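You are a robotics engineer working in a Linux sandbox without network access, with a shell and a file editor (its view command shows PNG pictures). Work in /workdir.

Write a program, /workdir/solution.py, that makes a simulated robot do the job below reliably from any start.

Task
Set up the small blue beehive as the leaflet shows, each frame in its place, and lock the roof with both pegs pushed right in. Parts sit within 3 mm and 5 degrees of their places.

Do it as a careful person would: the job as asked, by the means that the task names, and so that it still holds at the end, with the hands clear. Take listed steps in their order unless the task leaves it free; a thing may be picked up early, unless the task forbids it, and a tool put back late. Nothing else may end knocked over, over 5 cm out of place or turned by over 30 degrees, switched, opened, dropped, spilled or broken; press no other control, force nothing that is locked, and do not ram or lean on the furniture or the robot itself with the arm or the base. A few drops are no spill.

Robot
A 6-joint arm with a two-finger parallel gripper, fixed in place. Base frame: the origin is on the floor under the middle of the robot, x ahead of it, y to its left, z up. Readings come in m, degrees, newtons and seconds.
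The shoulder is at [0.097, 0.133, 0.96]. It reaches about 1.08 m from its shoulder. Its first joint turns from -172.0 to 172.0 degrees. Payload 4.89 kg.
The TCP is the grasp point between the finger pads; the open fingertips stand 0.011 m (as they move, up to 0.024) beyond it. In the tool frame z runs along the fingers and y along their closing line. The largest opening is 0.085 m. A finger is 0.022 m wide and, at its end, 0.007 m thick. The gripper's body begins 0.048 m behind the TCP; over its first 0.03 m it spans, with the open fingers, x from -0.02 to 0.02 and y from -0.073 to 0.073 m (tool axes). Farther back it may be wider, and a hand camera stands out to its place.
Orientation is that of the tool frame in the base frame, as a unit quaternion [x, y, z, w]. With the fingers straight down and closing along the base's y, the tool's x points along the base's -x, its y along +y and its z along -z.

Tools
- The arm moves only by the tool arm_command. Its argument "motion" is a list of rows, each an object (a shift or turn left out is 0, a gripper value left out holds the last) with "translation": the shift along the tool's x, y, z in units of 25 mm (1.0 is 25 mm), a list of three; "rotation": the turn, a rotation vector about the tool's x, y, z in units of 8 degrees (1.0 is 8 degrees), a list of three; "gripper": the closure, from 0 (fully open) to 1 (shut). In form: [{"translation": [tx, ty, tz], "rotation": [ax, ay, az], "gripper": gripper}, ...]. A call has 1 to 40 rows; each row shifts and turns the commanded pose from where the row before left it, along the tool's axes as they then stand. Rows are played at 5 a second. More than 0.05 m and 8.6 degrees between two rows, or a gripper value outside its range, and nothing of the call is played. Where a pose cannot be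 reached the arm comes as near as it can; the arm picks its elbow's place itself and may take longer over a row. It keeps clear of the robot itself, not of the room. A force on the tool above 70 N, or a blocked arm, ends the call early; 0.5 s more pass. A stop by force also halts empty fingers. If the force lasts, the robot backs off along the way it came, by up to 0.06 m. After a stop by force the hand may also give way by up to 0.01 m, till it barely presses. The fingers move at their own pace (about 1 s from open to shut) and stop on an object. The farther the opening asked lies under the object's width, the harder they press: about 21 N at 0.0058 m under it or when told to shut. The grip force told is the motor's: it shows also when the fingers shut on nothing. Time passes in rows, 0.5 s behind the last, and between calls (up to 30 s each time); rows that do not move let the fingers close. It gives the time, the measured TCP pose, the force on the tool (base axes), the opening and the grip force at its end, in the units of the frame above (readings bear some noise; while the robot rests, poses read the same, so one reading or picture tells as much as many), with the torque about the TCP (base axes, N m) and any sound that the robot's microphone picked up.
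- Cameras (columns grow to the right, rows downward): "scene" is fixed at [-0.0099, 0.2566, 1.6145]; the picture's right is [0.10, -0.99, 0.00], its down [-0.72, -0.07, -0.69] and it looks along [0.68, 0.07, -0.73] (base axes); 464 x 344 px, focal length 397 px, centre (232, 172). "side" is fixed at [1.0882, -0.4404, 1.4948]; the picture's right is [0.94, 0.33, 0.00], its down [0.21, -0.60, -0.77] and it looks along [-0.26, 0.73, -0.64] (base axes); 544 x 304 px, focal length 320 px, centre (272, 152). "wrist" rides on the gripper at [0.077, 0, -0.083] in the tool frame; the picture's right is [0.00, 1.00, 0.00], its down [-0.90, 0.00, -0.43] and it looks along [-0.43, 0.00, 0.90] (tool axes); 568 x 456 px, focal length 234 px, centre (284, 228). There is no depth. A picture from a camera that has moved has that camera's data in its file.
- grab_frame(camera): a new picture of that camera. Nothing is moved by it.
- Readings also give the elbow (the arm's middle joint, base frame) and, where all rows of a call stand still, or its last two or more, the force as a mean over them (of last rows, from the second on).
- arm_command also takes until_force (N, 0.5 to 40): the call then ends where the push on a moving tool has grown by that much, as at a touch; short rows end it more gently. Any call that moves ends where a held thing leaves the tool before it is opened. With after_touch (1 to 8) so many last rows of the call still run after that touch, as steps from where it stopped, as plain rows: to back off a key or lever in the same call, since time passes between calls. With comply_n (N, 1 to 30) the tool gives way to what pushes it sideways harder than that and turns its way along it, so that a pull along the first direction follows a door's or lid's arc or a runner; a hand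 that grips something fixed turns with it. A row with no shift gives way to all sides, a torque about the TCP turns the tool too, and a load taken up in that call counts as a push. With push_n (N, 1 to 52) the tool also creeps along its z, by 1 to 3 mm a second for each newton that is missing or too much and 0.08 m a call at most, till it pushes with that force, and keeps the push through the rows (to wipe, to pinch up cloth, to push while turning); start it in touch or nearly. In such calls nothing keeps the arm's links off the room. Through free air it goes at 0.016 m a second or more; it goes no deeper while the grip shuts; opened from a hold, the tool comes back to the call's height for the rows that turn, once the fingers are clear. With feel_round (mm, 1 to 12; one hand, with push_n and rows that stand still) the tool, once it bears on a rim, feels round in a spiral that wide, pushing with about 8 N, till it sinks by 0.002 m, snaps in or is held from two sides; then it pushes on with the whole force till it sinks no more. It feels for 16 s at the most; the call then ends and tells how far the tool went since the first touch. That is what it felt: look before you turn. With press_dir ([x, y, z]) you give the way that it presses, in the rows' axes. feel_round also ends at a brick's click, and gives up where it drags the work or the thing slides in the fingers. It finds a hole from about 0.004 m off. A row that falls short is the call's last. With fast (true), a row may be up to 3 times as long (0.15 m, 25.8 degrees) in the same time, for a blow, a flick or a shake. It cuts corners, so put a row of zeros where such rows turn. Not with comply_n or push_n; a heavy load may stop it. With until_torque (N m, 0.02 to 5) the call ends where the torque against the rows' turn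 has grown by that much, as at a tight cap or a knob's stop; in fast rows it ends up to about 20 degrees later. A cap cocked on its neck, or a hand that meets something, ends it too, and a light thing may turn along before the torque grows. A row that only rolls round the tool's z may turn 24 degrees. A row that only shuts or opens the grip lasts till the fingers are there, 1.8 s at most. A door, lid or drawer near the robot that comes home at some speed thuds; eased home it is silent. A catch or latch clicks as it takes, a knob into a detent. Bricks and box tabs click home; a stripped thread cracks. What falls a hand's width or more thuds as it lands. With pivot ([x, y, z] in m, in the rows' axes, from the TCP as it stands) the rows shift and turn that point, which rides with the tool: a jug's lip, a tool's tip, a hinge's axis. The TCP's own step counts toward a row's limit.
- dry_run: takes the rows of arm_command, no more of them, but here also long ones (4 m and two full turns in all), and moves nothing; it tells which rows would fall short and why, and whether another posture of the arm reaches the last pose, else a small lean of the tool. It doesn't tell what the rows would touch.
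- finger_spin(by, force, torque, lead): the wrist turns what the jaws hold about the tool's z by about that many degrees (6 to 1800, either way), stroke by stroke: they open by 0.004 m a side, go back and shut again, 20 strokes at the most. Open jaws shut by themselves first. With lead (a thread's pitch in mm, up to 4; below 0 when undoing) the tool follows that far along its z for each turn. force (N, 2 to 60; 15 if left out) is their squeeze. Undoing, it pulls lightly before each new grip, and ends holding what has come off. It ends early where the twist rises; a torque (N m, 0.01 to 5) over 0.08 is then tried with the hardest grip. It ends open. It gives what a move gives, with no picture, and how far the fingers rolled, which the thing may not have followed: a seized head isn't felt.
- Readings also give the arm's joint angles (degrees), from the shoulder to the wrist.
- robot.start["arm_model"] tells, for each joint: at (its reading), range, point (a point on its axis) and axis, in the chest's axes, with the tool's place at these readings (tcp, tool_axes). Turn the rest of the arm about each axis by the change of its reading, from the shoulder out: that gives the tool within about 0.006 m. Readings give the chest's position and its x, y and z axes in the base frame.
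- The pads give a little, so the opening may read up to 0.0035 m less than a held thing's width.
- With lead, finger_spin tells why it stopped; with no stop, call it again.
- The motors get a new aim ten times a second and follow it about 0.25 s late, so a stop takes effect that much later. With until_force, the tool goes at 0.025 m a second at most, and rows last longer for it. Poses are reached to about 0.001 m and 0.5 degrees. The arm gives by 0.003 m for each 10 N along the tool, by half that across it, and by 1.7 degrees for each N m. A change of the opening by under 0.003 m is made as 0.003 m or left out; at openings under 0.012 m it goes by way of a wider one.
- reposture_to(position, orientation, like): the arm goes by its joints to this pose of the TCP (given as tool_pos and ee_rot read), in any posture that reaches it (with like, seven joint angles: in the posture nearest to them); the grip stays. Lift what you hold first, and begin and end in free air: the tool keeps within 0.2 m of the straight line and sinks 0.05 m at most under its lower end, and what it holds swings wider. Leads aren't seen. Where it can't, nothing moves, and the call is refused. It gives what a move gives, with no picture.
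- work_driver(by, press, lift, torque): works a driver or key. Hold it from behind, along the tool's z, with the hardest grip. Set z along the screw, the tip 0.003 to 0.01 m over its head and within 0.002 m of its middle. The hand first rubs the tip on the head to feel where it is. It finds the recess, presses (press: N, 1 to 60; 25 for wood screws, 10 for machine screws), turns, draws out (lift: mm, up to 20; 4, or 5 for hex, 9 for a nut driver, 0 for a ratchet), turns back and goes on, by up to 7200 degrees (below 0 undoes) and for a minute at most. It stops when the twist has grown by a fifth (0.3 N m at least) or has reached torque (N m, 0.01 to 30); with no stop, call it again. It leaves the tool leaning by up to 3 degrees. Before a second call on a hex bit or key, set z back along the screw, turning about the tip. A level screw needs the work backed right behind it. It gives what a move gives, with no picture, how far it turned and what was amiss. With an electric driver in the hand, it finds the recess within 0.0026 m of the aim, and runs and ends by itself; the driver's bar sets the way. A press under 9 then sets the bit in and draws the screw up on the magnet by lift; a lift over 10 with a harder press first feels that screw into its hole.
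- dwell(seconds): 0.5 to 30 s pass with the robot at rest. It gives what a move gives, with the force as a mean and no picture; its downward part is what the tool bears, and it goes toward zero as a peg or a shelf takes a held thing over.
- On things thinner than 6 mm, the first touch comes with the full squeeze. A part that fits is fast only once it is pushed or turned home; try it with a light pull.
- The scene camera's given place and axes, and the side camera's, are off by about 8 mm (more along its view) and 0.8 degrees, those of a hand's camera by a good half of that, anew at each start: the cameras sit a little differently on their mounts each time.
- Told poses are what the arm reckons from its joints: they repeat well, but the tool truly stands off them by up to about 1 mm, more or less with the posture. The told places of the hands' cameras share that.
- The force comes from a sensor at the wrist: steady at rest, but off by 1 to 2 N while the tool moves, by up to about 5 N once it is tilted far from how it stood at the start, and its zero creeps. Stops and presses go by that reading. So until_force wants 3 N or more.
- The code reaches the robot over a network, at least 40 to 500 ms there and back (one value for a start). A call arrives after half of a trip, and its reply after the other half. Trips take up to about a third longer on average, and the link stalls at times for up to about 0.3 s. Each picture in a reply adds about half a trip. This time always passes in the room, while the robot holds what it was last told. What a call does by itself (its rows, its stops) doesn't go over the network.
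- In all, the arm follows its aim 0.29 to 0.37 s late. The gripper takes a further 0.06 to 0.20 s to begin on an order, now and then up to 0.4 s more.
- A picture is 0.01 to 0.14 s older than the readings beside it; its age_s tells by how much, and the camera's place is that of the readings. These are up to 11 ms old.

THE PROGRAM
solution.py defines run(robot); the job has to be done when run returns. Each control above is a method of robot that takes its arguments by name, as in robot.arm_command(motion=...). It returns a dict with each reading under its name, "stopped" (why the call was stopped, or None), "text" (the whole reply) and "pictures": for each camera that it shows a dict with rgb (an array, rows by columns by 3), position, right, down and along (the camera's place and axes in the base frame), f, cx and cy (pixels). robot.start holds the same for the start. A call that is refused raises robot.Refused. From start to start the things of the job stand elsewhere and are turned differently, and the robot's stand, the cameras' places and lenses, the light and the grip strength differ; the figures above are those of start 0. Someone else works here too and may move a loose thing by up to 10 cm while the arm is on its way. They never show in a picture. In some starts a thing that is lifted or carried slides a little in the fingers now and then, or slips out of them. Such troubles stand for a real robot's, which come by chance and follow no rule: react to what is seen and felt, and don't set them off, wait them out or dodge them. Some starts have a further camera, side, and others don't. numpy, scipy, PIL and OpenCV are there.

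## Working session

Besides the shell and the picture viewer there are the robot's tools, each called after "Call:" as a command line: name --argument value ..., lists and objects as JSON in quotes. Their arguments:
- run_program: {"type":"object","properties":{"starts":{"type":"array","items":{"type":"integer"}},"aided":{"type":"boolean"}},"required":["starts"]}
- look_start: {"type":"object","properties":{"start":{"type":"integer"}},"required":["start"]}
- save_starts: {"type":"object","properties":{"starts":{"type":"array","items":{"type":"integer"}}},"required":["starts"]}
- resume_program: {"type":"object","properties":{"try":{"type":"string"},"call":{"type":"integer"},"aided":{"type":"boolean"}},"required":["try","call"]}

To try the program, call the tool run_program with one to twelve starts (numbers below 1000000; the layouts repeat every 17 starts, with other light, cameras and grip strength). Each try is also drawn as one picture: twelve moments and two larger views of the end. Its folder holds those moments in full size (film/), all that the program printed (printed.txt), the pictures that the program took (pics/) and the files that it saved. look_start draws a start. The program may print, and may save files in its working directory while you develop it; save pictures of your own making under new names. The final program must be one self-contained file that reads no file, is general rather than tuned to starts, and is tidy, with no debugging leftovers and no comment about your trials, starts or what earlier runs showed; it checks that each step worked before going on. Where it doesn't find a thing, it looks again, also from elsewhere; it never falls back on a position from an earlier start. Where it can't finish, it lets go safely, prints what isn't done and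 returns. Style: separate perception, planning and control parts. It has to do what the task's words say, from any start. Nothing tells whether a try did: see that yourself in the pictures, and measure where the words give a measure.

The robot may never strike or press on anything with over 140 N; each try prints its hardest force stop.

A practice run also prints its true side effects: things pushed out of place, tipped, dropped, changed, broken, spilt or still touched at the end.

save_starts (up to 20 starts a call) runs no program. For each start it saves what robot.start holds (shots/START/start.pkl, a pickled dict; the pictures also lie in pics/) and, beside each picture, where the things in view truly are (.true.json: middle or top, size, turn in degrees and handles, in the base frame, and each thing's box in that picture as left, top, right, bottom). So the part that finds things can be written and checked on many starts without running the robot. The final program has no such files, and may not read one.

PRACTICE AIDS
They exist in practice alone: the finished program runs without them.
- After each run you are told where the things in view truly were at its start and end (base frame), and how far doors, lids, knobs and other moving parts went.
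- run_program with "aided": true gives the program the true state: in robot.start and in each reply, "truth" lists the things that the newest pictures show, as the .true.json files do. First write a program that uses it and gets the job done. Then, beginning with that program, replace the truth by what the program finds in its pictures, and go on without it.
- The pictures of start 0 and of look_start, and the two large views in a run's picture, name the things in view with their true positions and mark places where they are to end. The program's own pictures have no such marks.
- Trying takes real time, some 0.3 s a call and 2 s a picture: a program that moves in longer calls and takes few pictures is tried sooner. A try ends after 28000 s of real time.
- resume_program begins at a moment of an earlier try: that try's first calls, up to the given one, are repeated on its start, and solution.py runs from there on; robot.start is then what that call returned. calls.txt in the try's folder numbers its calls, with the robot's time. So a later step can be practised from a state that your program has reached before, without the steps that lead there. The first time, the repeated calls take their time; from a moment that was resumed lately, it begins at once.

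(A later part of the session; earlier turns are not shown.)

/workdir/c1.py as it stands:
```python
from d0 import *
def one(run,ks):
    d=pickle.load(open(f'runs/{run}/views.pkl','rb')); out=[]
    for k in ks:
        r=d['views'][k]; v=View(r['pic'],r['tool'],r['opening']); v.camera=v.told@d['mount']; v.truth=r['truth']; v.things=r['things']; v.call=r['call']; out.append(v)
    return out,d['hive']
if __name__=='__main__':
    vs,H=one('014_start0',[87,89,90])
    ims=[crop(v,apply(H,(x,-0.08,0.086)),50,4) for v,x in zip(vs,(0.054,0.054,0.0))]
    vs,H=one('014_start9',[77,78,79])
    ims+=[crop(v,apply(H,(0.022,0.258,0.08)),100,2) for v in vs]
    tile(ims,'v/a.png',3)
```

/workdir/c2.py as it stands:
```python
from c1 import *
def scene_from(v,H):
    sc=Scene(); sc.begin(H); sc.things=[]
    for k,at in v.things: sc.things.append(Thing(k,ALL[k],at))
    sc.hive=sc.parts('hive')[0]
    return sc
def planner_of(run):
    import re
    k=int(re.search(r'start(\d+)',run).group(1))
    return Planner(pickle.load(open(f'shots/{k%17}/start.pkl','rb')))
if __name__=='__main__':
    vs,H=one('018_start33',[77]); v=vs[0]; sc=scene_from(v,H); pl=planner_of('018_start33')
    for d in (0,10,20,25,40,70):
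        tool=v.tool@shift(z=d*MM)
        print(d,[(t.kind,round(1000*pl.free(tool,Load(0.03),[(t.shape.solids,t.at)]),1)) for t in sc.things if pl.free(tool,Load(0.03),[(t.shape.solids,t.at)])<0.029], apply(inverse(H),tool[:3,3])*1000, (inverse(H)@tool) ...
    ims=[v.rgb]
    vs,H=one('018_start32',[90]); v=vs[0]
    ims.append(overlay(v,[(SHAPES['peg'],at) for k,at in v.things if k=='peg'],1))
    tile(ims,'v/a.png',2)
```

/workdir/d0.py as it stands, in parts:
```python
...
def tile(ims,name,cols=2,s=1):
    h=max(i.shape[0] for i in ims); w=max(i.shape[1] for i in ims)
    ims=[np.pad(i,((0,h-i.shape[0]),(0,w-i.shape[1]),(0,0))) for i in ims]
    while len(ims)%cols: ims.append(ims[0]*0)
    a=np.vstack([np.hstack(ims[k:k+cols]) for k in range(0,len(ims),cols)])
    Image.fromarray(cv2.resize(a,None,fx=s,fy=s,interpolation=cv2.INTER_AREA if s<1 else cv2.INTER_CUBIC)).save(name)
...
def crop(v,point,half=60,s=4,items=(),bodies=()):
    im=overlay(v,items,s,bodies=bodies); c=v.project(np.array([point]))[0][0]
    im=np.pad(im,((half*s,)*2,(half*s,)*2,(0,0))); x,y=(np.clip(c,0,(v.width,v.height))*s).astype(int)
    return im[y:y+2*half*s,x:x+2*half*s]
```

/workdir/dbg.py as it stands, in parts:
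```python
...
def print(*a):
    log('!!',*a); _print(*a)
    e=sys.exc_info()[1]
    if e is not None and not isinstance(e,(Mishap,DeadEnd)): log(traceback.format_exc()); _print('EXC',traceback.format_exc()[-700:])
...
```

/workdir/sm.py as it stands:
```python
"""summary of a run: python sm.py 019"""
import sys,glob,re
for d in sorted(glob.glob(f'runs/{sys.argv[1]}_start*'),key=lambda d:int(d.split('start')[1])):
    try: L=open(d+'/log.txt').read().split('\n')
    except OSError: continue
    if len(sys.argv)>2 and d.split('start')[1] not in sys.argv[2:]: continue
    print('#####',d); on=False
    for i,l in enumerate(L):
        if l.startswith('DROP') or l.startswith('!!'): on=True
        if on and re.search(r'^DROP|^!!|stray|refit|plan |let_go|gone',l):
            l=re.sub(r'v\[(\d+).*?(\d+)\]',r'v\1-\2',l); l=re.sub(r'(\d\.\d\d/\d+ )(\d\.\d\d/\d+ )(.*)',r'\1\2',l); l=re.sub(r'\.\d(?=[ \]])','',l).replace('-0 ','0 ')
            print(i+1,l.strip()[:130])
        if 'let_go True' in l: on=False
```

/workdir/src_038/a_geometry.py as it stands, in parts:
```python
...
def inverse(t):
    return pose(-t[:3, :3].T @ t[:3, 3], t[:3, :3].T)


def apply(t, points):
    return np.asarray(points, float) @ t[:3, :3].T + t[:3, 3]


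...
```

Call:
run_program --starts '[12,13,14,15,16,17,18,19,20,21,22,23]' --aided true

```text
start 12: the program ran to its end; ended at 1470 s after 427 calls; force stops 0; side effects: none; picture: runs/039_start12/film.png
truly, at the start (base frame, m): red-marked honey frame middle [0.289, 0.623, 0.806], turned -45.0 degrees; pale wax frame middle [0.387, 0.525, 0.806], turned -45.0 degrees; pale wax frame middle [0.257, 0.656, 0.806], turned -45.0 degrees; red-marked honey frame middle [0.354, 0.558, 0.806], turned -45.0 degrees; frame feeder middle [0.322, 0.59, 0.806], turned -45.0 degrees; entrance gate middle [0.607, 0.065, 0.778], turned -45.0 degrees; crown board middle [0.221, 0.465, 0.766], turned -35.0 degrees; queen cage middle [0.665, -0.047, 0.779], turned -96.0 degrees; cork bung middle [0.572, 0.026, 0.763], turned 115.0 degrees; hive roof middle [0.67, 0.185, 0.811], turned -55.0 degrees; roof peg middle [0.448, 0.202, 0.76], turned 34.0 degrees; roof peg middle [0.508, 0.133, 0.76], turned -45.0 degrees
truly, at the end (base frame, m): red-marked honey frame middle [0.289, 0.623, 0.806], turned -45.0 degrees; pale wax frame middle [0.388, 0.529, 0.762], turned -41.0 degrees; pale wax frame middle [0.257, 0.656, 0.806], turned -45.0 degrees; red-marked honey frame middle [0.379, 0.54, 0.813], turned -43.0 degrees; frame feeder middle [0.322, 0.59, 0.806], turned -45.0 degrees; entrance gate middle [0.444, 0.324, 0.79], turned -45.0 degrees; crown board middle [0.221, 0.465, 0.766], turned -35.0 degrees; queen cage middle [0.665, -0.047, 0.779], turned -96.0 degrees; cork bung middle [0.572, 0.026, 0.763], turned 115.0 degrees; hive roof middle [0.67, 0.185, 0.811], turned -55.0 degrees; roof peg middle [0.448, 0.202, 0.76], turned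 34.0 degrees; roof peg middle [0.508, 0.133, 0.76], turned -45.0 degrees; hive body middle [0.483, 0.363, 0.81], turned -45.0 degrees; hive board middle [0.456, 0.336, 0.791], turned -45.0 degrees
DROP honey frame row 12 of 20
honey frame in slot 1: the honey frame slipped out
gave up (the honey frame was not found); not done: honey frame in slot 1, honey frame in slot 4, wax frame in slot 2, wax frame in slot 3, feeder in slot 5, crown board on the hive, cork in the round hole, queen cage in the slot, roof on the hive, left peg in, right peg in, pegs pushed right in
real 2048s cpu 207s

start 13: the program ran to its end; ended at 2924 s after 813 calls; force stops 0; side effects: none; picture: runs/039_start13/film.png
truly, at the start (base frame, m): red-marked honey frame middle [0.395, 0.658, 0.806], turned -45.0 degrees; pale wax frame middle [0.493, 0.561, 0.806], turned -45.0 degrees; pale wax frame middle [0.363, 0.691, 0.806], turned -45.0 degrees; red-marked honey frame middle [0.46, 0.593, 0.806], turned -45.0 degrees; frame feeder middle [0.428, 0.626, 0.806], turned -45.0 degrees; entrance gate middle [0.713, 0.101, 0.778], turned -45.0 degrees; crown board middle [0.247, 0.55, 0.766], turned 109.0 degrees; queen cage middle [0.559, 0.148, 0.779], turned 85.0 degrees; cork bung middle [0.689, 0.068, 0.763], turned -121.0 degrees; hive roof middle [0.85, 0.26, 0.811], turned -93.0 degrees; roof peg middle [0.52, 0.191, 0.76], turned -98.0 degrees; roof peg middle [0.627, 0.175, 0.76], turned -60.0 degrees; hive body middle [0.589, 0.399, 0.81], turned -45.0 degrees; hive board middle [0.562, 0.371, 0.791], turned -45.0 degrees
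truly, at the end (base frame, m): red-marked honey frame middle [0.626, 0.386, 0.819], turned -45.0 degrees; pale wax frame middle [0.575, 0.436, 0.819], turned -45.0 degrees; pale wax frame middle [0.385, 0.662, 0.794], turned -119.0 degrees; red-marked honey frame middle [0.55, 0.461, 0.819], turned -45.0 degrees; frame feeder middle [0.431, 0.623, 0.806], turned -44.0 degrees; entrance gate middle [0.551, 0.359, 0.79], turned -44.0 degrees; crown board middle [0.247, 0.55, 0.766], turned 109.0 degrees; queen cage middle [0.559, 0.148, 0.779], turned 85.0 degrees; cork bung middle [0.689, 0.068, 0.763], turned -121.0 degrees; hive roof middle [0.85, 0.26, 0.811], turned -93.0 degrees; roof peg middle [0.52, 0.191, 0.76], turned -98.0 degrees; roof peg middle [0.627, 0.175, 0.76], turned -60.0 degrees; hive body middle [0.589, 0.399, 0.81], turned -45.0 degrees; hive board middle [0.562, 0.371, 0.791], turned -45.0 degrees
DROP honey frame row 11 of 30
honey frame in slot 4: the honey frame slipped out
wax frame in slot 2: the wax frame is not where it was
DROP wax frame row 27 of 56
wax frame in slot 3: the wax frame slipped out
wax frame in slot 3: the arm did not get through
gave up (the wax frame was not found); not done: wax frame in slot 3, feeder in slot 5, crown board on the hive, cork in the round hole, queen cage in the slot, roof on the hive, left peg in, right peg in, pegs pushed right in
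real 3081s cpu 366s

start 14: the program ran to its end; ended at 1062 s after 452 calls; force stops 0; side effects: none; picture: runs/039_start14/film.png
truly, at the start (base frame, m): red-marked honey frame middle [0.466, 0.729, 0.806], turned -45.0 degrees; pale wax frame middle [0.564, 0.631, 0.806], turned -45.0 degrees; pale wax frame middle [0.433, 0.762, 0.806], turned -45.0 degrees; red-marked honey frame middle [0.531, 0.664, 0.806], turned -45.0 degrees; frame feeder middle [0.499, 0.697, 0.806], turned -45.0 degrees; entrance gate middle [0.783, 0.171, 0.778], turned -45.0 degrees; crown board middle [0.323, 0.596, 0.766], turned -50.0 degrees; queen cage middle [0.776, 0.103, 0.779], turned 174.0 degrees; cork bung middle [0.726, 0.145, 0.763], turned 168.0 degrees; hive roof middle [0.901, 0.32, 0.811], turned -133.0 degrees; roof peg middle [0.594, 0.349, 0.76], turned -7.0 degrees; roof peg middle [0.699, 0.216, 0.76], turned -140.0 degrees
truly, at the end (base frame, m): red-marked honey frame middle [0.697, 0.455, 0.819], turned -45.0 degrees; pale wax frame middle [0.646, 0.507, 0.819], turned -45.0 degrees; pale wax frame middle [0.672, 0.482, 0.819], turned -45.0 degrees; red-marked honey frame middle [0.621, 0.533, 0.819], turned -45.0 degrees; frame feeder middle [0.724, 0.43, 0.819], turned -45.0 degrees; entrance gate middle [0.622, 0.431, 0.79], turned -44.0 degrees; crown board middle [0.672, 0.482, 0.877], turned -45.0 degrees; queen cage middle [0.66, 0.494, 0.861], turned 135.0 degrees; cork bung middle [0.723, 0.431, 0.876], turned -119.0 degrees; hive roof middle [0.674, 0.482, 0.886], turned -45.0 degrees; roof peg middle [0.581, 0.465, 0.836], turned -44.0 degrees; roof peg middle [0.657, 0.39, 0.837], turned -45.0 degrees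; hive body middle [0.66, 0.469, 0.81], turned -45.0 degrees; hive board middle [0.633, 0.442, 0.791], turned -45.0 degrees
DROP honey frame row 27 of 30
honey frame in slot 4: the honey frame slipped out
DROP crown board row 25 of 28
crown board on the hive: the crown board slipped out
DROP cork row 19 of 21
cork in the round hole: the cork slipped out
cork in the round hole: the cork slipped out
DROP peg row 8 of 26
right peg in: the peg slipped out
the hive is set up and locked
real 1762s cpu 100s

start 15: the program ran to its end; ended at 1155 s after 450 calls; force stops 0; side effects: none; picture: runs/039_start15/film.png
truly, at the start (base frame, m): red-marked honey frame middle [0.431, 0.623, 0.806], turned -45.0 degrees; pale wax frame middle [0.528, 0.525, 0.806], turned -45.0 degrees; pale wax frame middle [0.398, 0.655, 0.806], turned -45.0 degrees; red-marked honey frame middle [0.496, 0.558, 0.806], turned -45.0 degrees; frame feeder middle [0.463, 0.59, 0.806], turned -45.0 degrees; entrance gate middle [0.748, 0.065, 0.778], turned -45.0 degrees; crown board middle [0.343, 0.463, 0.766], turned -45.0 degrees; queen cage middle [0.822, 0.071, 0.779], turned 74.0 degrees; cork bung middle [0.645, 0.075, 0.763], turned -30.0 degrees; hive roof middle [0.923, 0.215, 0.811], turned -162.0 degrees; roof peg middle [0.58, 0.191, 0.76], turned 82.0 degrees; roof peg middle [0.693, 0.16, 0.76], turned -15.0 degrees
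truly, at the end (base frame, m): red-marked honey frame middle [0.662, 0.348, 0.819], turned -45.0 degrees; pale wax frame middle [0.61, 0.401, 0.819], turned -45.0 degrees; pale wax frame middle [0.636, 0.374, 0.819], turned -45.0 degrees; red-marked honey frame middle [0.585, 0.426, 0.819], turned -45.0 degrees; frame feeder middle [0.687, 0.324, 0.819], turned -45.0 degrees; entrance gate middle [0.586, 0.324, 0.79], turned -45.0 degrees; crown board middle [0.637, 0.374, 0.877], turned -45.0 degrees; queen cage middle [0.625, 0.387, 0.861], turned 135.0 degrees; cork bung middle [0.689, 0.323, 0.876], turned 26.0 degrees; hive roof middle [0.639, 0.375, 0.886], turned -45.0 degrees; roof peg middle [0.546, 0.359, 0.837], turned -45.0 degrees; roof peg middle [0.622, 0.283, 0.837], turned -45.0 degrees; hive body middle [0.625, 0.363, 0.81], turned -45.0 degrees; hive board middle [0.598, 0.336, 0.791], turned -45.0 degrees
DROP honey frame row 8 of 30
honey frame in slot 4: the honey frame slipped out
DROP wax frame row 7 of 19
wax frame in slot 2: the wax frame slipped out
DROP peg row 36 of 40
left peg in: the peg slipped out
left peg in: the peg is not where it was
DROP peg row 7 of 10
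right peg in: the peg slipped out
the hive is set up and locked
real 1846s cpu 90s

start 16: the program ran to its end; ended at 1190 s after 465 calls; force stops 0; side effects: none; picture: runs/039_start16/film.png
truly, at the start (base frame, m): red-marked honey frame middle [0.537, 0.588, 0.806], turned -45.0 degrees; pale wax frame middle [0.634, 0.49, 0.806], turned -45.0 degrees; pale wax frame middle [0.504, 0.62, 0.806], turned -45.0 degrees; red-marked honey frame middle [0.602, 0.523, 0.806], turned -45.0 degrees; frame feeder middle [0.569, 0.555, 0.806], turned -45.0 degrees; entrance gate middle [0.854, 0.03, 0.778], turned -45.0 degrees; crown board middle [0.449, 0.428, 0.766], turned -45.0 degrees; queen cage middle [0.888, -0.103, 0.779], turned -73.0 degrees; cork bung middle [0.779, 0.027, 0.763], turned -102.0 degrees; hive roof middle [0.989, 0.147, 0.811], turned 86.0 degrees; roof peg middle [0.67, 0.19, 0.76], turned 161.0 degrees; roof peg middle [0.73, 0.064, 0.76], turned -36.0 degrees
truly, at the end (base frame, m): red-marked honey frame middle [0.769, 0.314, 0.819], turned -45.0 degrees; pale wax frame middle [0.717, 0.366, 0.819], turned -45.0 degrees; pale wax frame middle [0.743, 0.34, 0.819], turned -45.0 degrees; red-marked honey frame middle [0.692, 0.39, 0.819], turned -45.0 degrees; frame feeder middle [0.794, 0.288, 0.819], turned -45.0 degrees; entrance gate middle [0.693, 0.289, 0.79], turned -45.0 degrees; crown board middle [0.743, 0.34, 0.877], turned -45.0 degrees; queen cage middle [0.731, 0.353, 0.861], turned -44.0 degrees; cork bung middle [0.795, 0.29, 0.876], turned -56.0 degrees; hive roof middle [0.743, 0.342, 0.886], turned -45.0 degrees; roof peg middle [0.651, 0.325, 0.837], turned -45.0 degrees; roof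 peg middle [0.727, 0.249, 0.837], turned -45.0 degrees; hive body middle [0.731, 0.328, 0.81], turned -45.0 degrees; hive board middle [0.704, 0.301, 0.791], turned -45.0 degrees
DROP gate row 15 of 21
gate in its guides: the gate slipped out
DROP roof row 15 of 47
roof on the hive: the roof slipped out
DROP peg row 20 of 24
left peg in: the peg slipped out
DROP peg row 8 of 10
right peg in: the peg slipped out
the hive is set up and locked
real 1877s cpu 92s

start 17: the simulator could not run this start; take another

start 18: the program ran to its end; ended at 1606 s after 624 calls; force stops 0; side effects: none; picture: runs/039_start18/film.png
truly, at the start (base frame, m): red-marked honey frame middle [0.466, 0.729, 0.806], turned -45.0 degrees; pale wax frame middle [0.563, 0.632, 0.806], turned -45.0 degrees; pale wax frame middle [0.433, 0.762, 0.806], turned -45.0 degrees; red-marked honey frame middle [0.531, 0.664, 0.806], turned -45.0 degrees; frame feeder middle [0.498, 0.697, 0.806], turned -45.0 degrees; entrance gate middle [0.783, 0.171, 0.778], turned -45.0 degrees; crown board middle [0.303, 0.634, 0.766], turned -22.0 degrees; queen cage middle [0.899, 0.033, 0.747], turned 137.0 degrees; cork bung middle [0.74, 0.149, 0.763], turned -44.0 degrees; hive roof middle [0.923, 0.272, 0.811], turned 132.0 degrees; roof peg middle [0.628, 0.305, 0.76], turned 86.0 degrees; roof peg middle [0.745, 0.286, 0.76], turned 48.0 degrees
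truly, at the end (base frame, m): red-marked honey frame middle [0.697, 0.457, 0.819], turned -45.0 degrees; pale wax frame middle [0.647, 0.507, 0.819], turned -45.0 degrees; pale wax frame middle [0.671, 0.481, 0.819], turned -45.0 degrees; red-marked honey frame middle [0.622, 0.532, 0.819], turned -45.0 degrees; frame feeder middle [0.723, 0.431, 0.819], turned -45.0 degrees; entrance gate middle [0.622, 0.431, 0.79], turned -44.0 degrees; crown board middle [0.673, 0.481, 0.877], turned -45.0 degrees; queen cage middle [0.661, 0.494, 0.861], turned 135.0 degrees; cork bung middle [0.725, 0.43, 0.876], turned -15.0 degrees; hive roof middle [0.674, 0.482, 0.886], turned -45.0 degrees; roof peg middle [0.657, 0.389, 0.837], turned -45.0 degrees; roof peg middle [0.581, 0.465, 0.837], turned -45.0 degrees; hive body middle [0.66, 0.47, 0.81], turned -45.0 degrees; hive board middle [0.633, 0.442, 0.791], turned -45.0 degrees
DROP gate row 3 of 20
gate in its guides: the gate slipped out
DROP honey frame row 25 of 30
honey frame in slot 4: the honey frame slipped out
DROP feeder row 23 of 29
feeder in slot 5: the feeder slipped out
DROP queen cage row 9 of 39
queen cage in the slot: the queen cage slipped out
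queen cage in the slot: the queen cage slipped out
queen cage in the slot: the queen cage does not go in
queen cage in the slot: the queen cage does not go in
the hive is set up and locked
real 2217s cpu 134s

start 19: the program ran to its end; ended at 1009 s after 463 calls; force stops 0; side effects: none; picture: runs/039_start19/film.png
truly, at the start (base frame, m): red-marked honey frame middle [0.501, 0.623, 0.806], turned -45.0 degrees; pale wax frame middle [0.599, 0.525, 0.806], turned -45.0 degrees; pale wax frame middle [0.469, 0.656, 0.806], turned -45.0 degrees; red-marked honey frame middle [0.566, 0.558, 0.806], turned -45.0 degrees; frame feeder middle [0.534, 0.591, 0.806], turned -45.0 degrees; entrance gate middle [0.819, 0.065, 0.778], turned -45.0 degrees; crown board middle [0.328, 0.506, 0.766], turned -43.0 degrees; queen cage middle [0.909, 0.039, 0.779], turned -35.0 degrees; cork bung middle [0.774, 0.108, 0.763], turned 136.0 degrees; hive roof middle [0.911, 0.254, 0.811], turned -143.0 degrees; roof peg middle [0.628, 0.173, 0.76], turned 93.0 degrees; roof peg middle [0.739, 0.144, 0.76], turned 3.0 degrees; hive body middle [0.695, 0.363, 0.81], turned -45.0 degrees; hive board middle [0.668, 0.336, 0.791], turned -45.0 degrees
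truly, at the end (base frame, m): red-marked honey frame middle [0.733, 0.349, 0.819], turned -45.0 degrees; pale wax frame middle [0.682, 0.4, 0.819], turned -45.0 degrees; pale wax frame middle [0.707, 0.374, 0.819], turned -45.0 degrees; red-marked honey frame middle [0.655, 0.426, 0.819], turned -45.0 degrees; frame feeder middle [0.758, 0.324, 0.819], turned -45.0 degrees; entrance gate middle [0.657, 0.324, 0.79], turned -45.0 degrees; crown board middle [0.708, 0.376, 0.877], turned -45.0 degrees; queen cage middle [0.695, 0.389, 0.861], turned -45.0 degrees; cork bung middle [0.758, 0.324, 0.876], turned -170.0 degrees; hive roof middle [0.708, 0.377, 0.886], turned -45.0 degrees; roof peg middle [0.615, 0.36, 0.837], turned -45.0 degrees; roof peg middle [0.692, 0.284, 0.837], turned -45.0 degrees; hive body middle [0.695, 0.363, 0.81], turned -45.0 degrees; hive board middle [0.668, 0.336, 0.791], turned -45.0 degrees
DROP gate row 10 of 25
gate in its guides: the gate slipped out
DROP honey frame row 16 of 30
honey frame in slot 4: the honey frame slipped out
DROP feeder row 4 of 29
feeder in slot 5: the feeder slipped out
DROP peg row 7 of 14
right peg in: the peg slipped out
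the hive is set up and locked
real 1609s cpu 90s

start 20: the program ran to its end; ended at 1161 s after 462 calls; force stops 0; side effects: none; picture: runs/039_start20/film.png
truly, at the start (base frame, m): red-marked honey frame middle [0.36, 0.552, 0.806], turned -45.0 degrees; pale wax frame middle [0.457, 0.455, 0.806], turned -45.0 degrees; pale wax frame middle [0.327, 0.585, 0.806], turned -45.0 degrees; red-marked honey frame middle [0.425, 0.487, 0.806], turned -45.0 degrees; frame feeder middle [0.392, 0.52, 0.806], turned -45.0 degrees; entrance gate middle [0.677, -0.006, 0.778], turned -45.0 degrees; crown board middle [0.272, 0.392, 0.766], turned -45.0 degrees; queen cage middle [0.692, -0.125, 0.779], turned -104.0 degrees; cork bung middle [0.584, 0.01, 0.763], turned 77.0 degrees; hive roof middle [0.842, 0.156, 0.811], turned 88.0 degrees; roof peg middle [0.535, 0.142, 0.76], turned 29.0 degrees; roof peg middle [0.579, 0.063, 0.76], turned -45.0 degrees; hive body middle [0.554, 0.292, 0.81], turned -45.0 degrees; hive board middle [0.527, 0.265, 0.791], turned -45.0 degrees
truly, at the end (base frame, m): red-marked honey frame middle [0.591, 0.279, 0.819], turned -45.0 degrees; pale wax frame middle [0.541, 0.33, 0.819], turned -45.0 degrees; pale wax frame middle [0.566, 0.304, 0.819], turned -45.0 degrees; red-marked honey frame middle [0.515, 0.355, 0.819], turned -45.0 degrees; frame feeder middle [0.616, 0.253, 0.819], turned -45.0 degrees; entrance gate middle [0.514, 0.254, 0.79], turned -45.0 degrees; crown board middle [0.566, 0.304, 0.877], turned -45.0 degrees; queen cage middle [0.553, 0.316, 0.861], turned 135.0 degrees; cork bung middle [0.618, 0.253, 0.876], turned 169.0 degrees; hive roof middle [0.567, 0.306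, 0.886], turned -45.0 degrees; roof peg middle [0.474, 0.29, 0.837], turned -45.0 degrees; roof peg middle [0.55, 0.213, 0.837], turned -45.0 degrees; hive body middle [0.554, 0.293, 0.81], turned -45.0 degrees; hive board middle [0.527, 0.265, 0.791], turned -45.0 degrees
DROP honey frame row 5 of 20
honey frame in slot 1: the honey frame slipped out
DROP wax frame row 16 of 19
wax frame in slot 2: the wax frame slipped out
DROP cork row 8 of 23
cork in the round hole: the cork slipped out
DROP queen cage row 18 of 34
queen cage in the slot: the queen cage slipped out
the hive is set up and locked
real 1782s cpu 109s

start 21: the program ran to its end; ended at 1398 s after 512 calls; force stops 0; side effects: none; picture: runs/039_start21/film.png
truly, at the start (base frame, m): red-marked honey frame middle [0.537, 0.658, 0.806], turned -45.0 degrees; pale wax frame middle [0.634, 0.561, 0.806], turned -45.0 degrees; pale wax frame middle [0.504, 0.691, 0.806], turned -45.0 degrees; red-marked honey frame middle [0.602, 0.593, 0.806], turned -45.0 degrees; frame feeder middle [0.569, 0.626, 0.806], turned -45.0 degrees; entrance gate middle [0.854, 0.101, 0.778], turned -45.0 degrees; crown board middle [0.449, 0.499, 0.766], turned -45.0 degrees; queen cage middle [0.957, 0.038, 0.779], turned -25.0 degrees; cork bung middle [0.851, 0.153, 0.763], turned 138.0 degrees; hive roof middle [0.957, 0.275, 0.811], turned 52.0 degrees; roof peg middle [0.611, 0.222, 0.76], turned 126.0 degrees; roof peg middle [0.691, 0.206, 0.76], turned 57.0 degrees
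truly, at the end (base frame, m): red-marked honey frame middle [0.768, 0.385, 0.819], turned -45.0 degrees; pale wax frame middle [0.718, 0.436, 0.819], turned -45.0 degrees; pale wax frame middle [0.743, 0.411, 0.819], turned -45.0 degrees; red-marked honey frame middle [0.692, 0.462, 0.819], turned -45.0 degrees; frame feeder middle [0.794, 0.36, 0.819], turned -45.0 degrees; entrance gate middle [0.692, 0.359, 0.79], turned -45.0 degrees; crown board middle [0.744, 0.41, 0.877], turned -45.0 degrees; queen cage middle [0.731, 0.422, 0.861], turned -45.0 degrees; cork bung middle [0.795, 0.359, 0.876], turned 116.0 degrees; hive roof middle [0.745, 0.411, 0.886], turned -45.0 degrees; roof peg middle [0.727, 0.319, 0.837], turned -45.0 degrees; roof peg middle [0.652, 0.394, 0.837], turned -45.0 degrees; hive body middle [0.731, 0.399, 0.81], turned -45.0 degrees; hive board middle [0.704, 0.371, 0.791], turned -45.0 degrees
DROP gate row 5 of 20
gate in its guides: the gate slipped out
DROP honey frame row 2 of 30
honey frame in slot 4: the honey frame slipped out
DROP wax frame row 14 of 19
wax frame in slot 2: the wax frame slipped out
DROP wax frame row 15 of 30
wax frame in slot 3: the wax frame slipped out
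crown board on the hive: the crown board is not where it was
the hive is set up and locked
real 1969s cpu 123s

start 22: the program ran to its end; ended at 1259 s after 529 calls; force stops 0; side effects: none; picture: runs/039_start22/film.png
truly, at the start (base frame, m): red-marked honey frame middle [0.501, 0.623, 0.806], turned -45.0 degrees; pale wax frame middle [0.599, 0.525, 0.806], turned -45.0 degrees; pale wax frame middle [0.469, 0.655, 0.806], turned -45.0 degrees; red-marked honey frame middle [0.566, 0.558, 0.806], turned -45.0 degrees; frame feeder middle [0.534, 0.59, 0.806], turned -45.0 degrees; entrance gate middle [0.819, 0.065, 0.778], turned -45.0 degrees; crown board middle [0.416, 0.433, 0.766], turned 134.0 degrees; queen cage middle [0.796, -0.023, 0.779], turned -109.0 degrees; cork bung middle [0.856, 0.109, 0.763], turned -146.0 degrees; hive roof middle [0.942, 0.25, 0.811], turned -51.0 degrees; roof peg middle [0.681, 0.221, 0.76], turned -140.0 degrees; roof peg middle [0.764, 0.145, 0.76], turned -129.0 degrees; hive board middle [0.668, 0.336, 0.791], turned -45.0 degrees; hive body middle [0.695, 0.363, 0.81], turned -45.0 degrees
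truly, at the end (base frame, m): red-marked honey frame middle [0.734, 0.349, 0.819], turned -44.0 degrees; pale wax frame middle [0.683, 0.4, 0.819], turned -45.0 degrees; pale wax frame middle [0.708, 0.375, 0.819], turned -45.0 degrees; red-marked honey frame middle [0.657, 0.425, 0.819], turned -45.0 degrees; frame feeder middle [0.759, 0.325, 0.819], turned -44.0 degrees; entrance gate middle [0.658, 0.323, 0.79], turned -44.0 degrees; crown board middle [0.709, 0.375, 0.877], turned -45.0 degrees; queen cage middle [0.696, 0.388, 0.861], turned -45.0 degrees; cork bung middle [0.761, 0.325, 0.876], turned -101.0 degrees; hive roof middle [0.709, 0.377, 0.886], turned -45.0 degrees; roof peg middle [0.617, 0.359, 0.837], turned -45.0 degrees; roof peg middle [0.693, 0.284, 0.837], turned -45.0 degrees; hive body middle [0.697, 0.363, 0.81], turned -45.0 degrees; hive board middle [0.668, 0.336, 0.791], turned -45.0 degrees
DROP honey frame row 7 of 20
honey frame in slot 1: the honey frame slipped out
honey frame in slot 4: the wax frame is not where it was
DROP honey frame row 2 of 30
honey frame in slot 4: the honey frame slipped out
DROP feeder row 7 of 29
feeder in slot 5: the feeder slipped out
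queen cage in the slot: the queen cage slipped out
DROP roof row 8 of 27
roof on the hive: the roof slipped out
the hive is set up and locked
real 1883s cpu 105s

start 23: the program ran to its end; ended at 1393 s after 590 calls; force stops 0; side effects: none; picture: runs/039_start23/film.png
truly, at the start (base frame, m): red-marked honey frame middle [0.431, 0.552, 0.806], turned -45.0 degrees; pale wax frame middle [0.528, 0.455, 0.806], turned -45.0 degrees; pale wax frame middle [0.398, 0.585, 0.806], turned -45.0 degrees; red-marked honey frame middle [0.496, 0.487, 0.806], turned -45.0 degrees; frame feeder middle [0.463, 0.52, 0.806], turned -45.0 degrees; entrance gate middle [0.748, -0.006, 0.778], turned -45.0 degrees; crown board middle [0.301, 0.385, 0.766], turned 135.0 degrees; queen cage middle [0.851, -0.053, 0.779], turned 77.0 degrees; cork bung middle [0.686, -0.045, 0.763], turned 93.0 degrees; hive roof middle [0.907, 0.134, 0.811], turned -168.0 degrees; roof peg middle [0.566, 0.08, 0.76], turned 94.0 degrees; roof peg middle [0.617, 0.029, 0.76], turned -122.0 degrees
truly, at the end (base frame, m): red-marked honey frame middle [0.662, 0.279, 0.819], turned -45.0 degrees; pale wax frame middle [0.611, 0.33, 0.819], turned -45.0 degrees; pale wax frame middle [0.636, 0.305, 0.819], turned -45.0 degrees; red-marked honey frame middle [0.585, 0.355, 0.819], turned -45.0 degrees; frame feeder middle [0.687, 0.253, 0.819], turned -45.0 degrees; entrance gate middle [0.586, 0.254, 0.79], turned -46.0 degrees; crown board middle [0.637, 0.305, 0.877], turned -45.0 degrees; queen cage middle [0.624, 0.318, 0.861], turned 136.0 degrees; cork bung middle [0.688, 0.254, 0.876], turned 160.0 degrees; hive roof middle [0.638, 0.305, 0.886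], turned -45.0 degrees; roof peg middle [0.545, 0.289, 0.837], turned -45.0 degrees; roof peg middle [0.621, 0.213, 0.837], turned -45.0 degrees; hive body middle [0.625, 0.293, 0.81], turned -45.0 degrees; hive board middle [0.598, 0.265, 0.791], turned -45.0 degrees
DROP gate row 15 of 25
gate in its guides: the gate slipped out
DROP crown board row 12 of 53
crown board on the hive: the crown board slipped out
crown board on the hive: the crown board does not sit right
DROP queen cage row 18 of 33
queen cage in the slot: the queen cage slipped out
DROP peg row 5 of 45
left peg in: the peg slipped out
the hive is set up and locked
real 2046s cpu 155s
```

```bash
cd /workdir && python sm.py 039 12 | head -30; python sm.py 039 13 | grep -v "None$" | head -40; python sm.py 039 13 | grep -c None
```

```text
##### runs/039_start12
30 DROP honey frame row 12 of 20 w 0.0
31 !! honey frame in slot 1: the honey frame slipped out
33 stray honey frame v24-28 near [-206.   29.] None
34 stray honey frame v29-33 near [-220.   90.] None
35 stray honey frame v34-38 near [-220. -140.] None
36 stray honey frame v39-43 near [-0. 90.] None
37 stray honey frame v44-48 near [-440.   90.] None
38 stray honey frame v49-53 near [   0. -140.] [ 52. 107.  31.] tilt 125
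39 refit honey frame v49-56 False d=[0 0 0 0 0 0] 0.30/648 0.27/655
40 stray honey frame v57-61 near [-440. -140.] None
41 stray honey frame v62-66 near [220.  90.] None
42 stray honey frame v67-71 near [ 220. -140.] None
43 stray honey frame v72-76 near [440.  90.] None
44 stray honey frame v77-81 near [ 440. -140.] None
46 stray honey frame v82-86 near [  0. -16.] None
47 stray honey frame v87-91 near [-0. 90.] None
48 stray honey frame v92-96 near [   0. -140.] None
49 stray honey frame v97-101 near [220.  90.] None
50 stray honey frame v102-106 near [-220.   90.] None
51 stray honey frame v107-111 near [ 220. -140.] None
52 stray honey frame v112-116 near [-220. -140.] None
53 stray honey frame v117-121 near [440.  90.] None
54 stray honey frame v122-126 near [-440.   90.] None
55 stray honey frame v127-131 near [ 440. -140.] None
56 stray honey frame v132-136 near [-440. -140.] None
57 stray honey frame v137-141 near [  0. -16.] None
58 stray honey frame v142-146 near [-0. 90.] None
59 stray honey frame v147-151 near [   0. -140.] None
60 stray honey frame v152-156 near [220.  90.] None
##### runs/039_start13
50 DROP honey frame row 11 of 30 w 0.0
51 !! honey frame in slot 4: the honey frame slipped out
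53 stray honey frame v31-35 near [-262.   39.] [-343.   33.   59.] tilt 0
54 refit honey frame v31-38 True d=[0 0 0 0 0 -0] 0.85/1785 0.85/1785
56 plan honey frame in slot 4 z1 cost 6 w24 open38 at [-343 33 102 0 0 -0]
57 plan honey frame in slot 4 z1 cost 6 w24 open38 at [-343 33 102 0 0 -0]
74 let_go True off=[0 0 0 0 0 -0]
84 !! wax frame in slot 2: the wax frame is not where it was
86 plan wax frame in slot 2 z1 cost 0 w22 open36 at [-183 30 97 0 0 0]
103 let_go True off=[0 0 0 0 0 0]
112 DROP wax frame row 27 of 56 w 0.0
113 !! wax frame in slot 3: the wax frame slipped out
128 stray wax frame v137-141 near [ 0. 90.] [-15.   7. 114.] tilt 77
129 refit wax frame v137-144 False d=[0 0 0 0 0 0] 0.53/1355 0.53/1353
131 stray wax frame v150-154 near [220.  90.] [81. -3. 72.] tilt 4
132 refit wax frame v150-157 False d=[0 0 0 0 0 0] 0.58/711 0.61/711
151 !! wax frame in slot 3: the arm did not get through
157 stray wax frame v261-265 near [220.  90.] [77. -3. 72.] tilt 2
158 refit wax frame v261-268 False d=[0 0 0 0 0 0] 0.56/662 0.59/661
169 stray wax frame v319-323 near [220.  90.] [79. -3. 71.] tilt 2
170 refit wax frame v319-326 False d=[0 0 0 0 0 0] 0.52/707 0.54/704
178 !! gave up (the wax frame was not found); not done: wax frame in slot 3, feeder in slot 5, crown board on the hive, cork in the ro
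50
```

```bash
cd /workdir && sed -n 103,116p runs/039_start13/log.txt | cut -c1-200; sed -n 74,86p runs/039_start13/log.txt | cut -c1-200; cat > x11.py <<'E'
from c2 import *
vs,H=one('039_start12',range(24,29)); ims=[crop(v,apply(H,(-0.19,0.03,0.05)),80,3) for v in vs]
print([ (o['name'],(apply(inverse(H),o['centre'])*1000).round(),o['yaw'],o.get('tilt')) for o in vs[0].truth if 'frame' in o['name']])
tile(ims,'v/a.png',3)
E
python x11.py
```

```text
   let_go True off=[-0.1 0.1 0.0 -0.2 -0.0 0.1]
== wax frame in slot 3 #190 t=543
   plan wax frame on the board z-0.2 cost 3.6 w12 open26 at [-413.1 35.4 13.6 113.5 -5.0 135.7]
   track wax frame v[75] True d=[-0.4 0.4 0.3 0.1 0.0 0.0] 0.97/202
   #195 feel True left=[0.0 0.7 -0.5 0.0 0.1 -0.1] F=[-0.4 -0.1 -1.3] M=[ 0.07 -0.18  0.04]
   track wax frame v[76] True d=[0.1 -0.1 -0.1 0.2 0.0 0.0] 0.91/161
   #197 shut 11.9
   #198 feel True left=[0.1 0.8 -0.5 0.3 0.2 -0.1] F=[-0.8  0.2 -2. ] M=[ 0.01 -0.24 -0.03]
   #200 shut 0.0
DROP wax frame row 27 of 56 w 0.0
!! wax frame in slot 3: the wax frame slipped out
   recover held=wax frame holds=False part [-320.  -22.  195.]
   stray wax frame v[77, 78, 79, 80, 81] near [-320.  -22.] None
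   stray wax frame v[82, 83, 84, 85, 86] near [-220.   90.] None
   let_go True off=[-0.9 -0.2 0.4 0.1 -0.4 -0.2]
== wax frame in slot 2 #120 t=317
   plan wax frame in slot 2 z1.0 cost 0.6 w22 open36 at [-183.2 30.1 96.9 0.0 0.0 0.1]
   track wax frame v[45] True d=[0.1 0.3 0.2 0.0 0.0 0.0] 1.00/109
   gone wax frame v45 0.17/217
   stray wax frame v[46, 47, 48, 49, 50] near [-367.   30.] None
   stray wax frame v[51, 52, 53, 54, 55] near [-440.   90.] None
   stray wax frame v[56, 57, 58, 59, 60] near [-220.   90.] None
   stray wax frame v[61, 62, 63, 64, 65] near [-440. -140.] [-455.   39.    6.] tilt 80
   refit wax frame v[61, 62, 63, 64, 65, 66, 67, 68] True d=[-0.4 -0.0 0.0 0.0 -0.0 0.0] 0.85/1839 0.85/1839 0.59/1900 0.59/1900 0.85/1839 0.85/1839 0.85/1816
!! wax frame in slot 2: the wax frame is not where it was
== wax frame in slot 2 #170 t=499
   plan wax frame in slot 2 z1.0 cost 0.6 w22 open36 at [-183.1 30.4 97.1 0.0 0.0 0.1]
[('red-marked honey frame', array([-321.,   30.,   54.]), -45.0, 0), ('pale wax frame', array([-184.,   34.,   10.]), -41.0, 88), ('pale wax frame', array([-367.,   31.,   54.]), -45.0, 0), ('red-marked honey frame', array([-198.,   35.,   61.]), -43.0, 23), ('frame feeder', array([-274.,   30.,   54.]), -45.0, 0)]
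```

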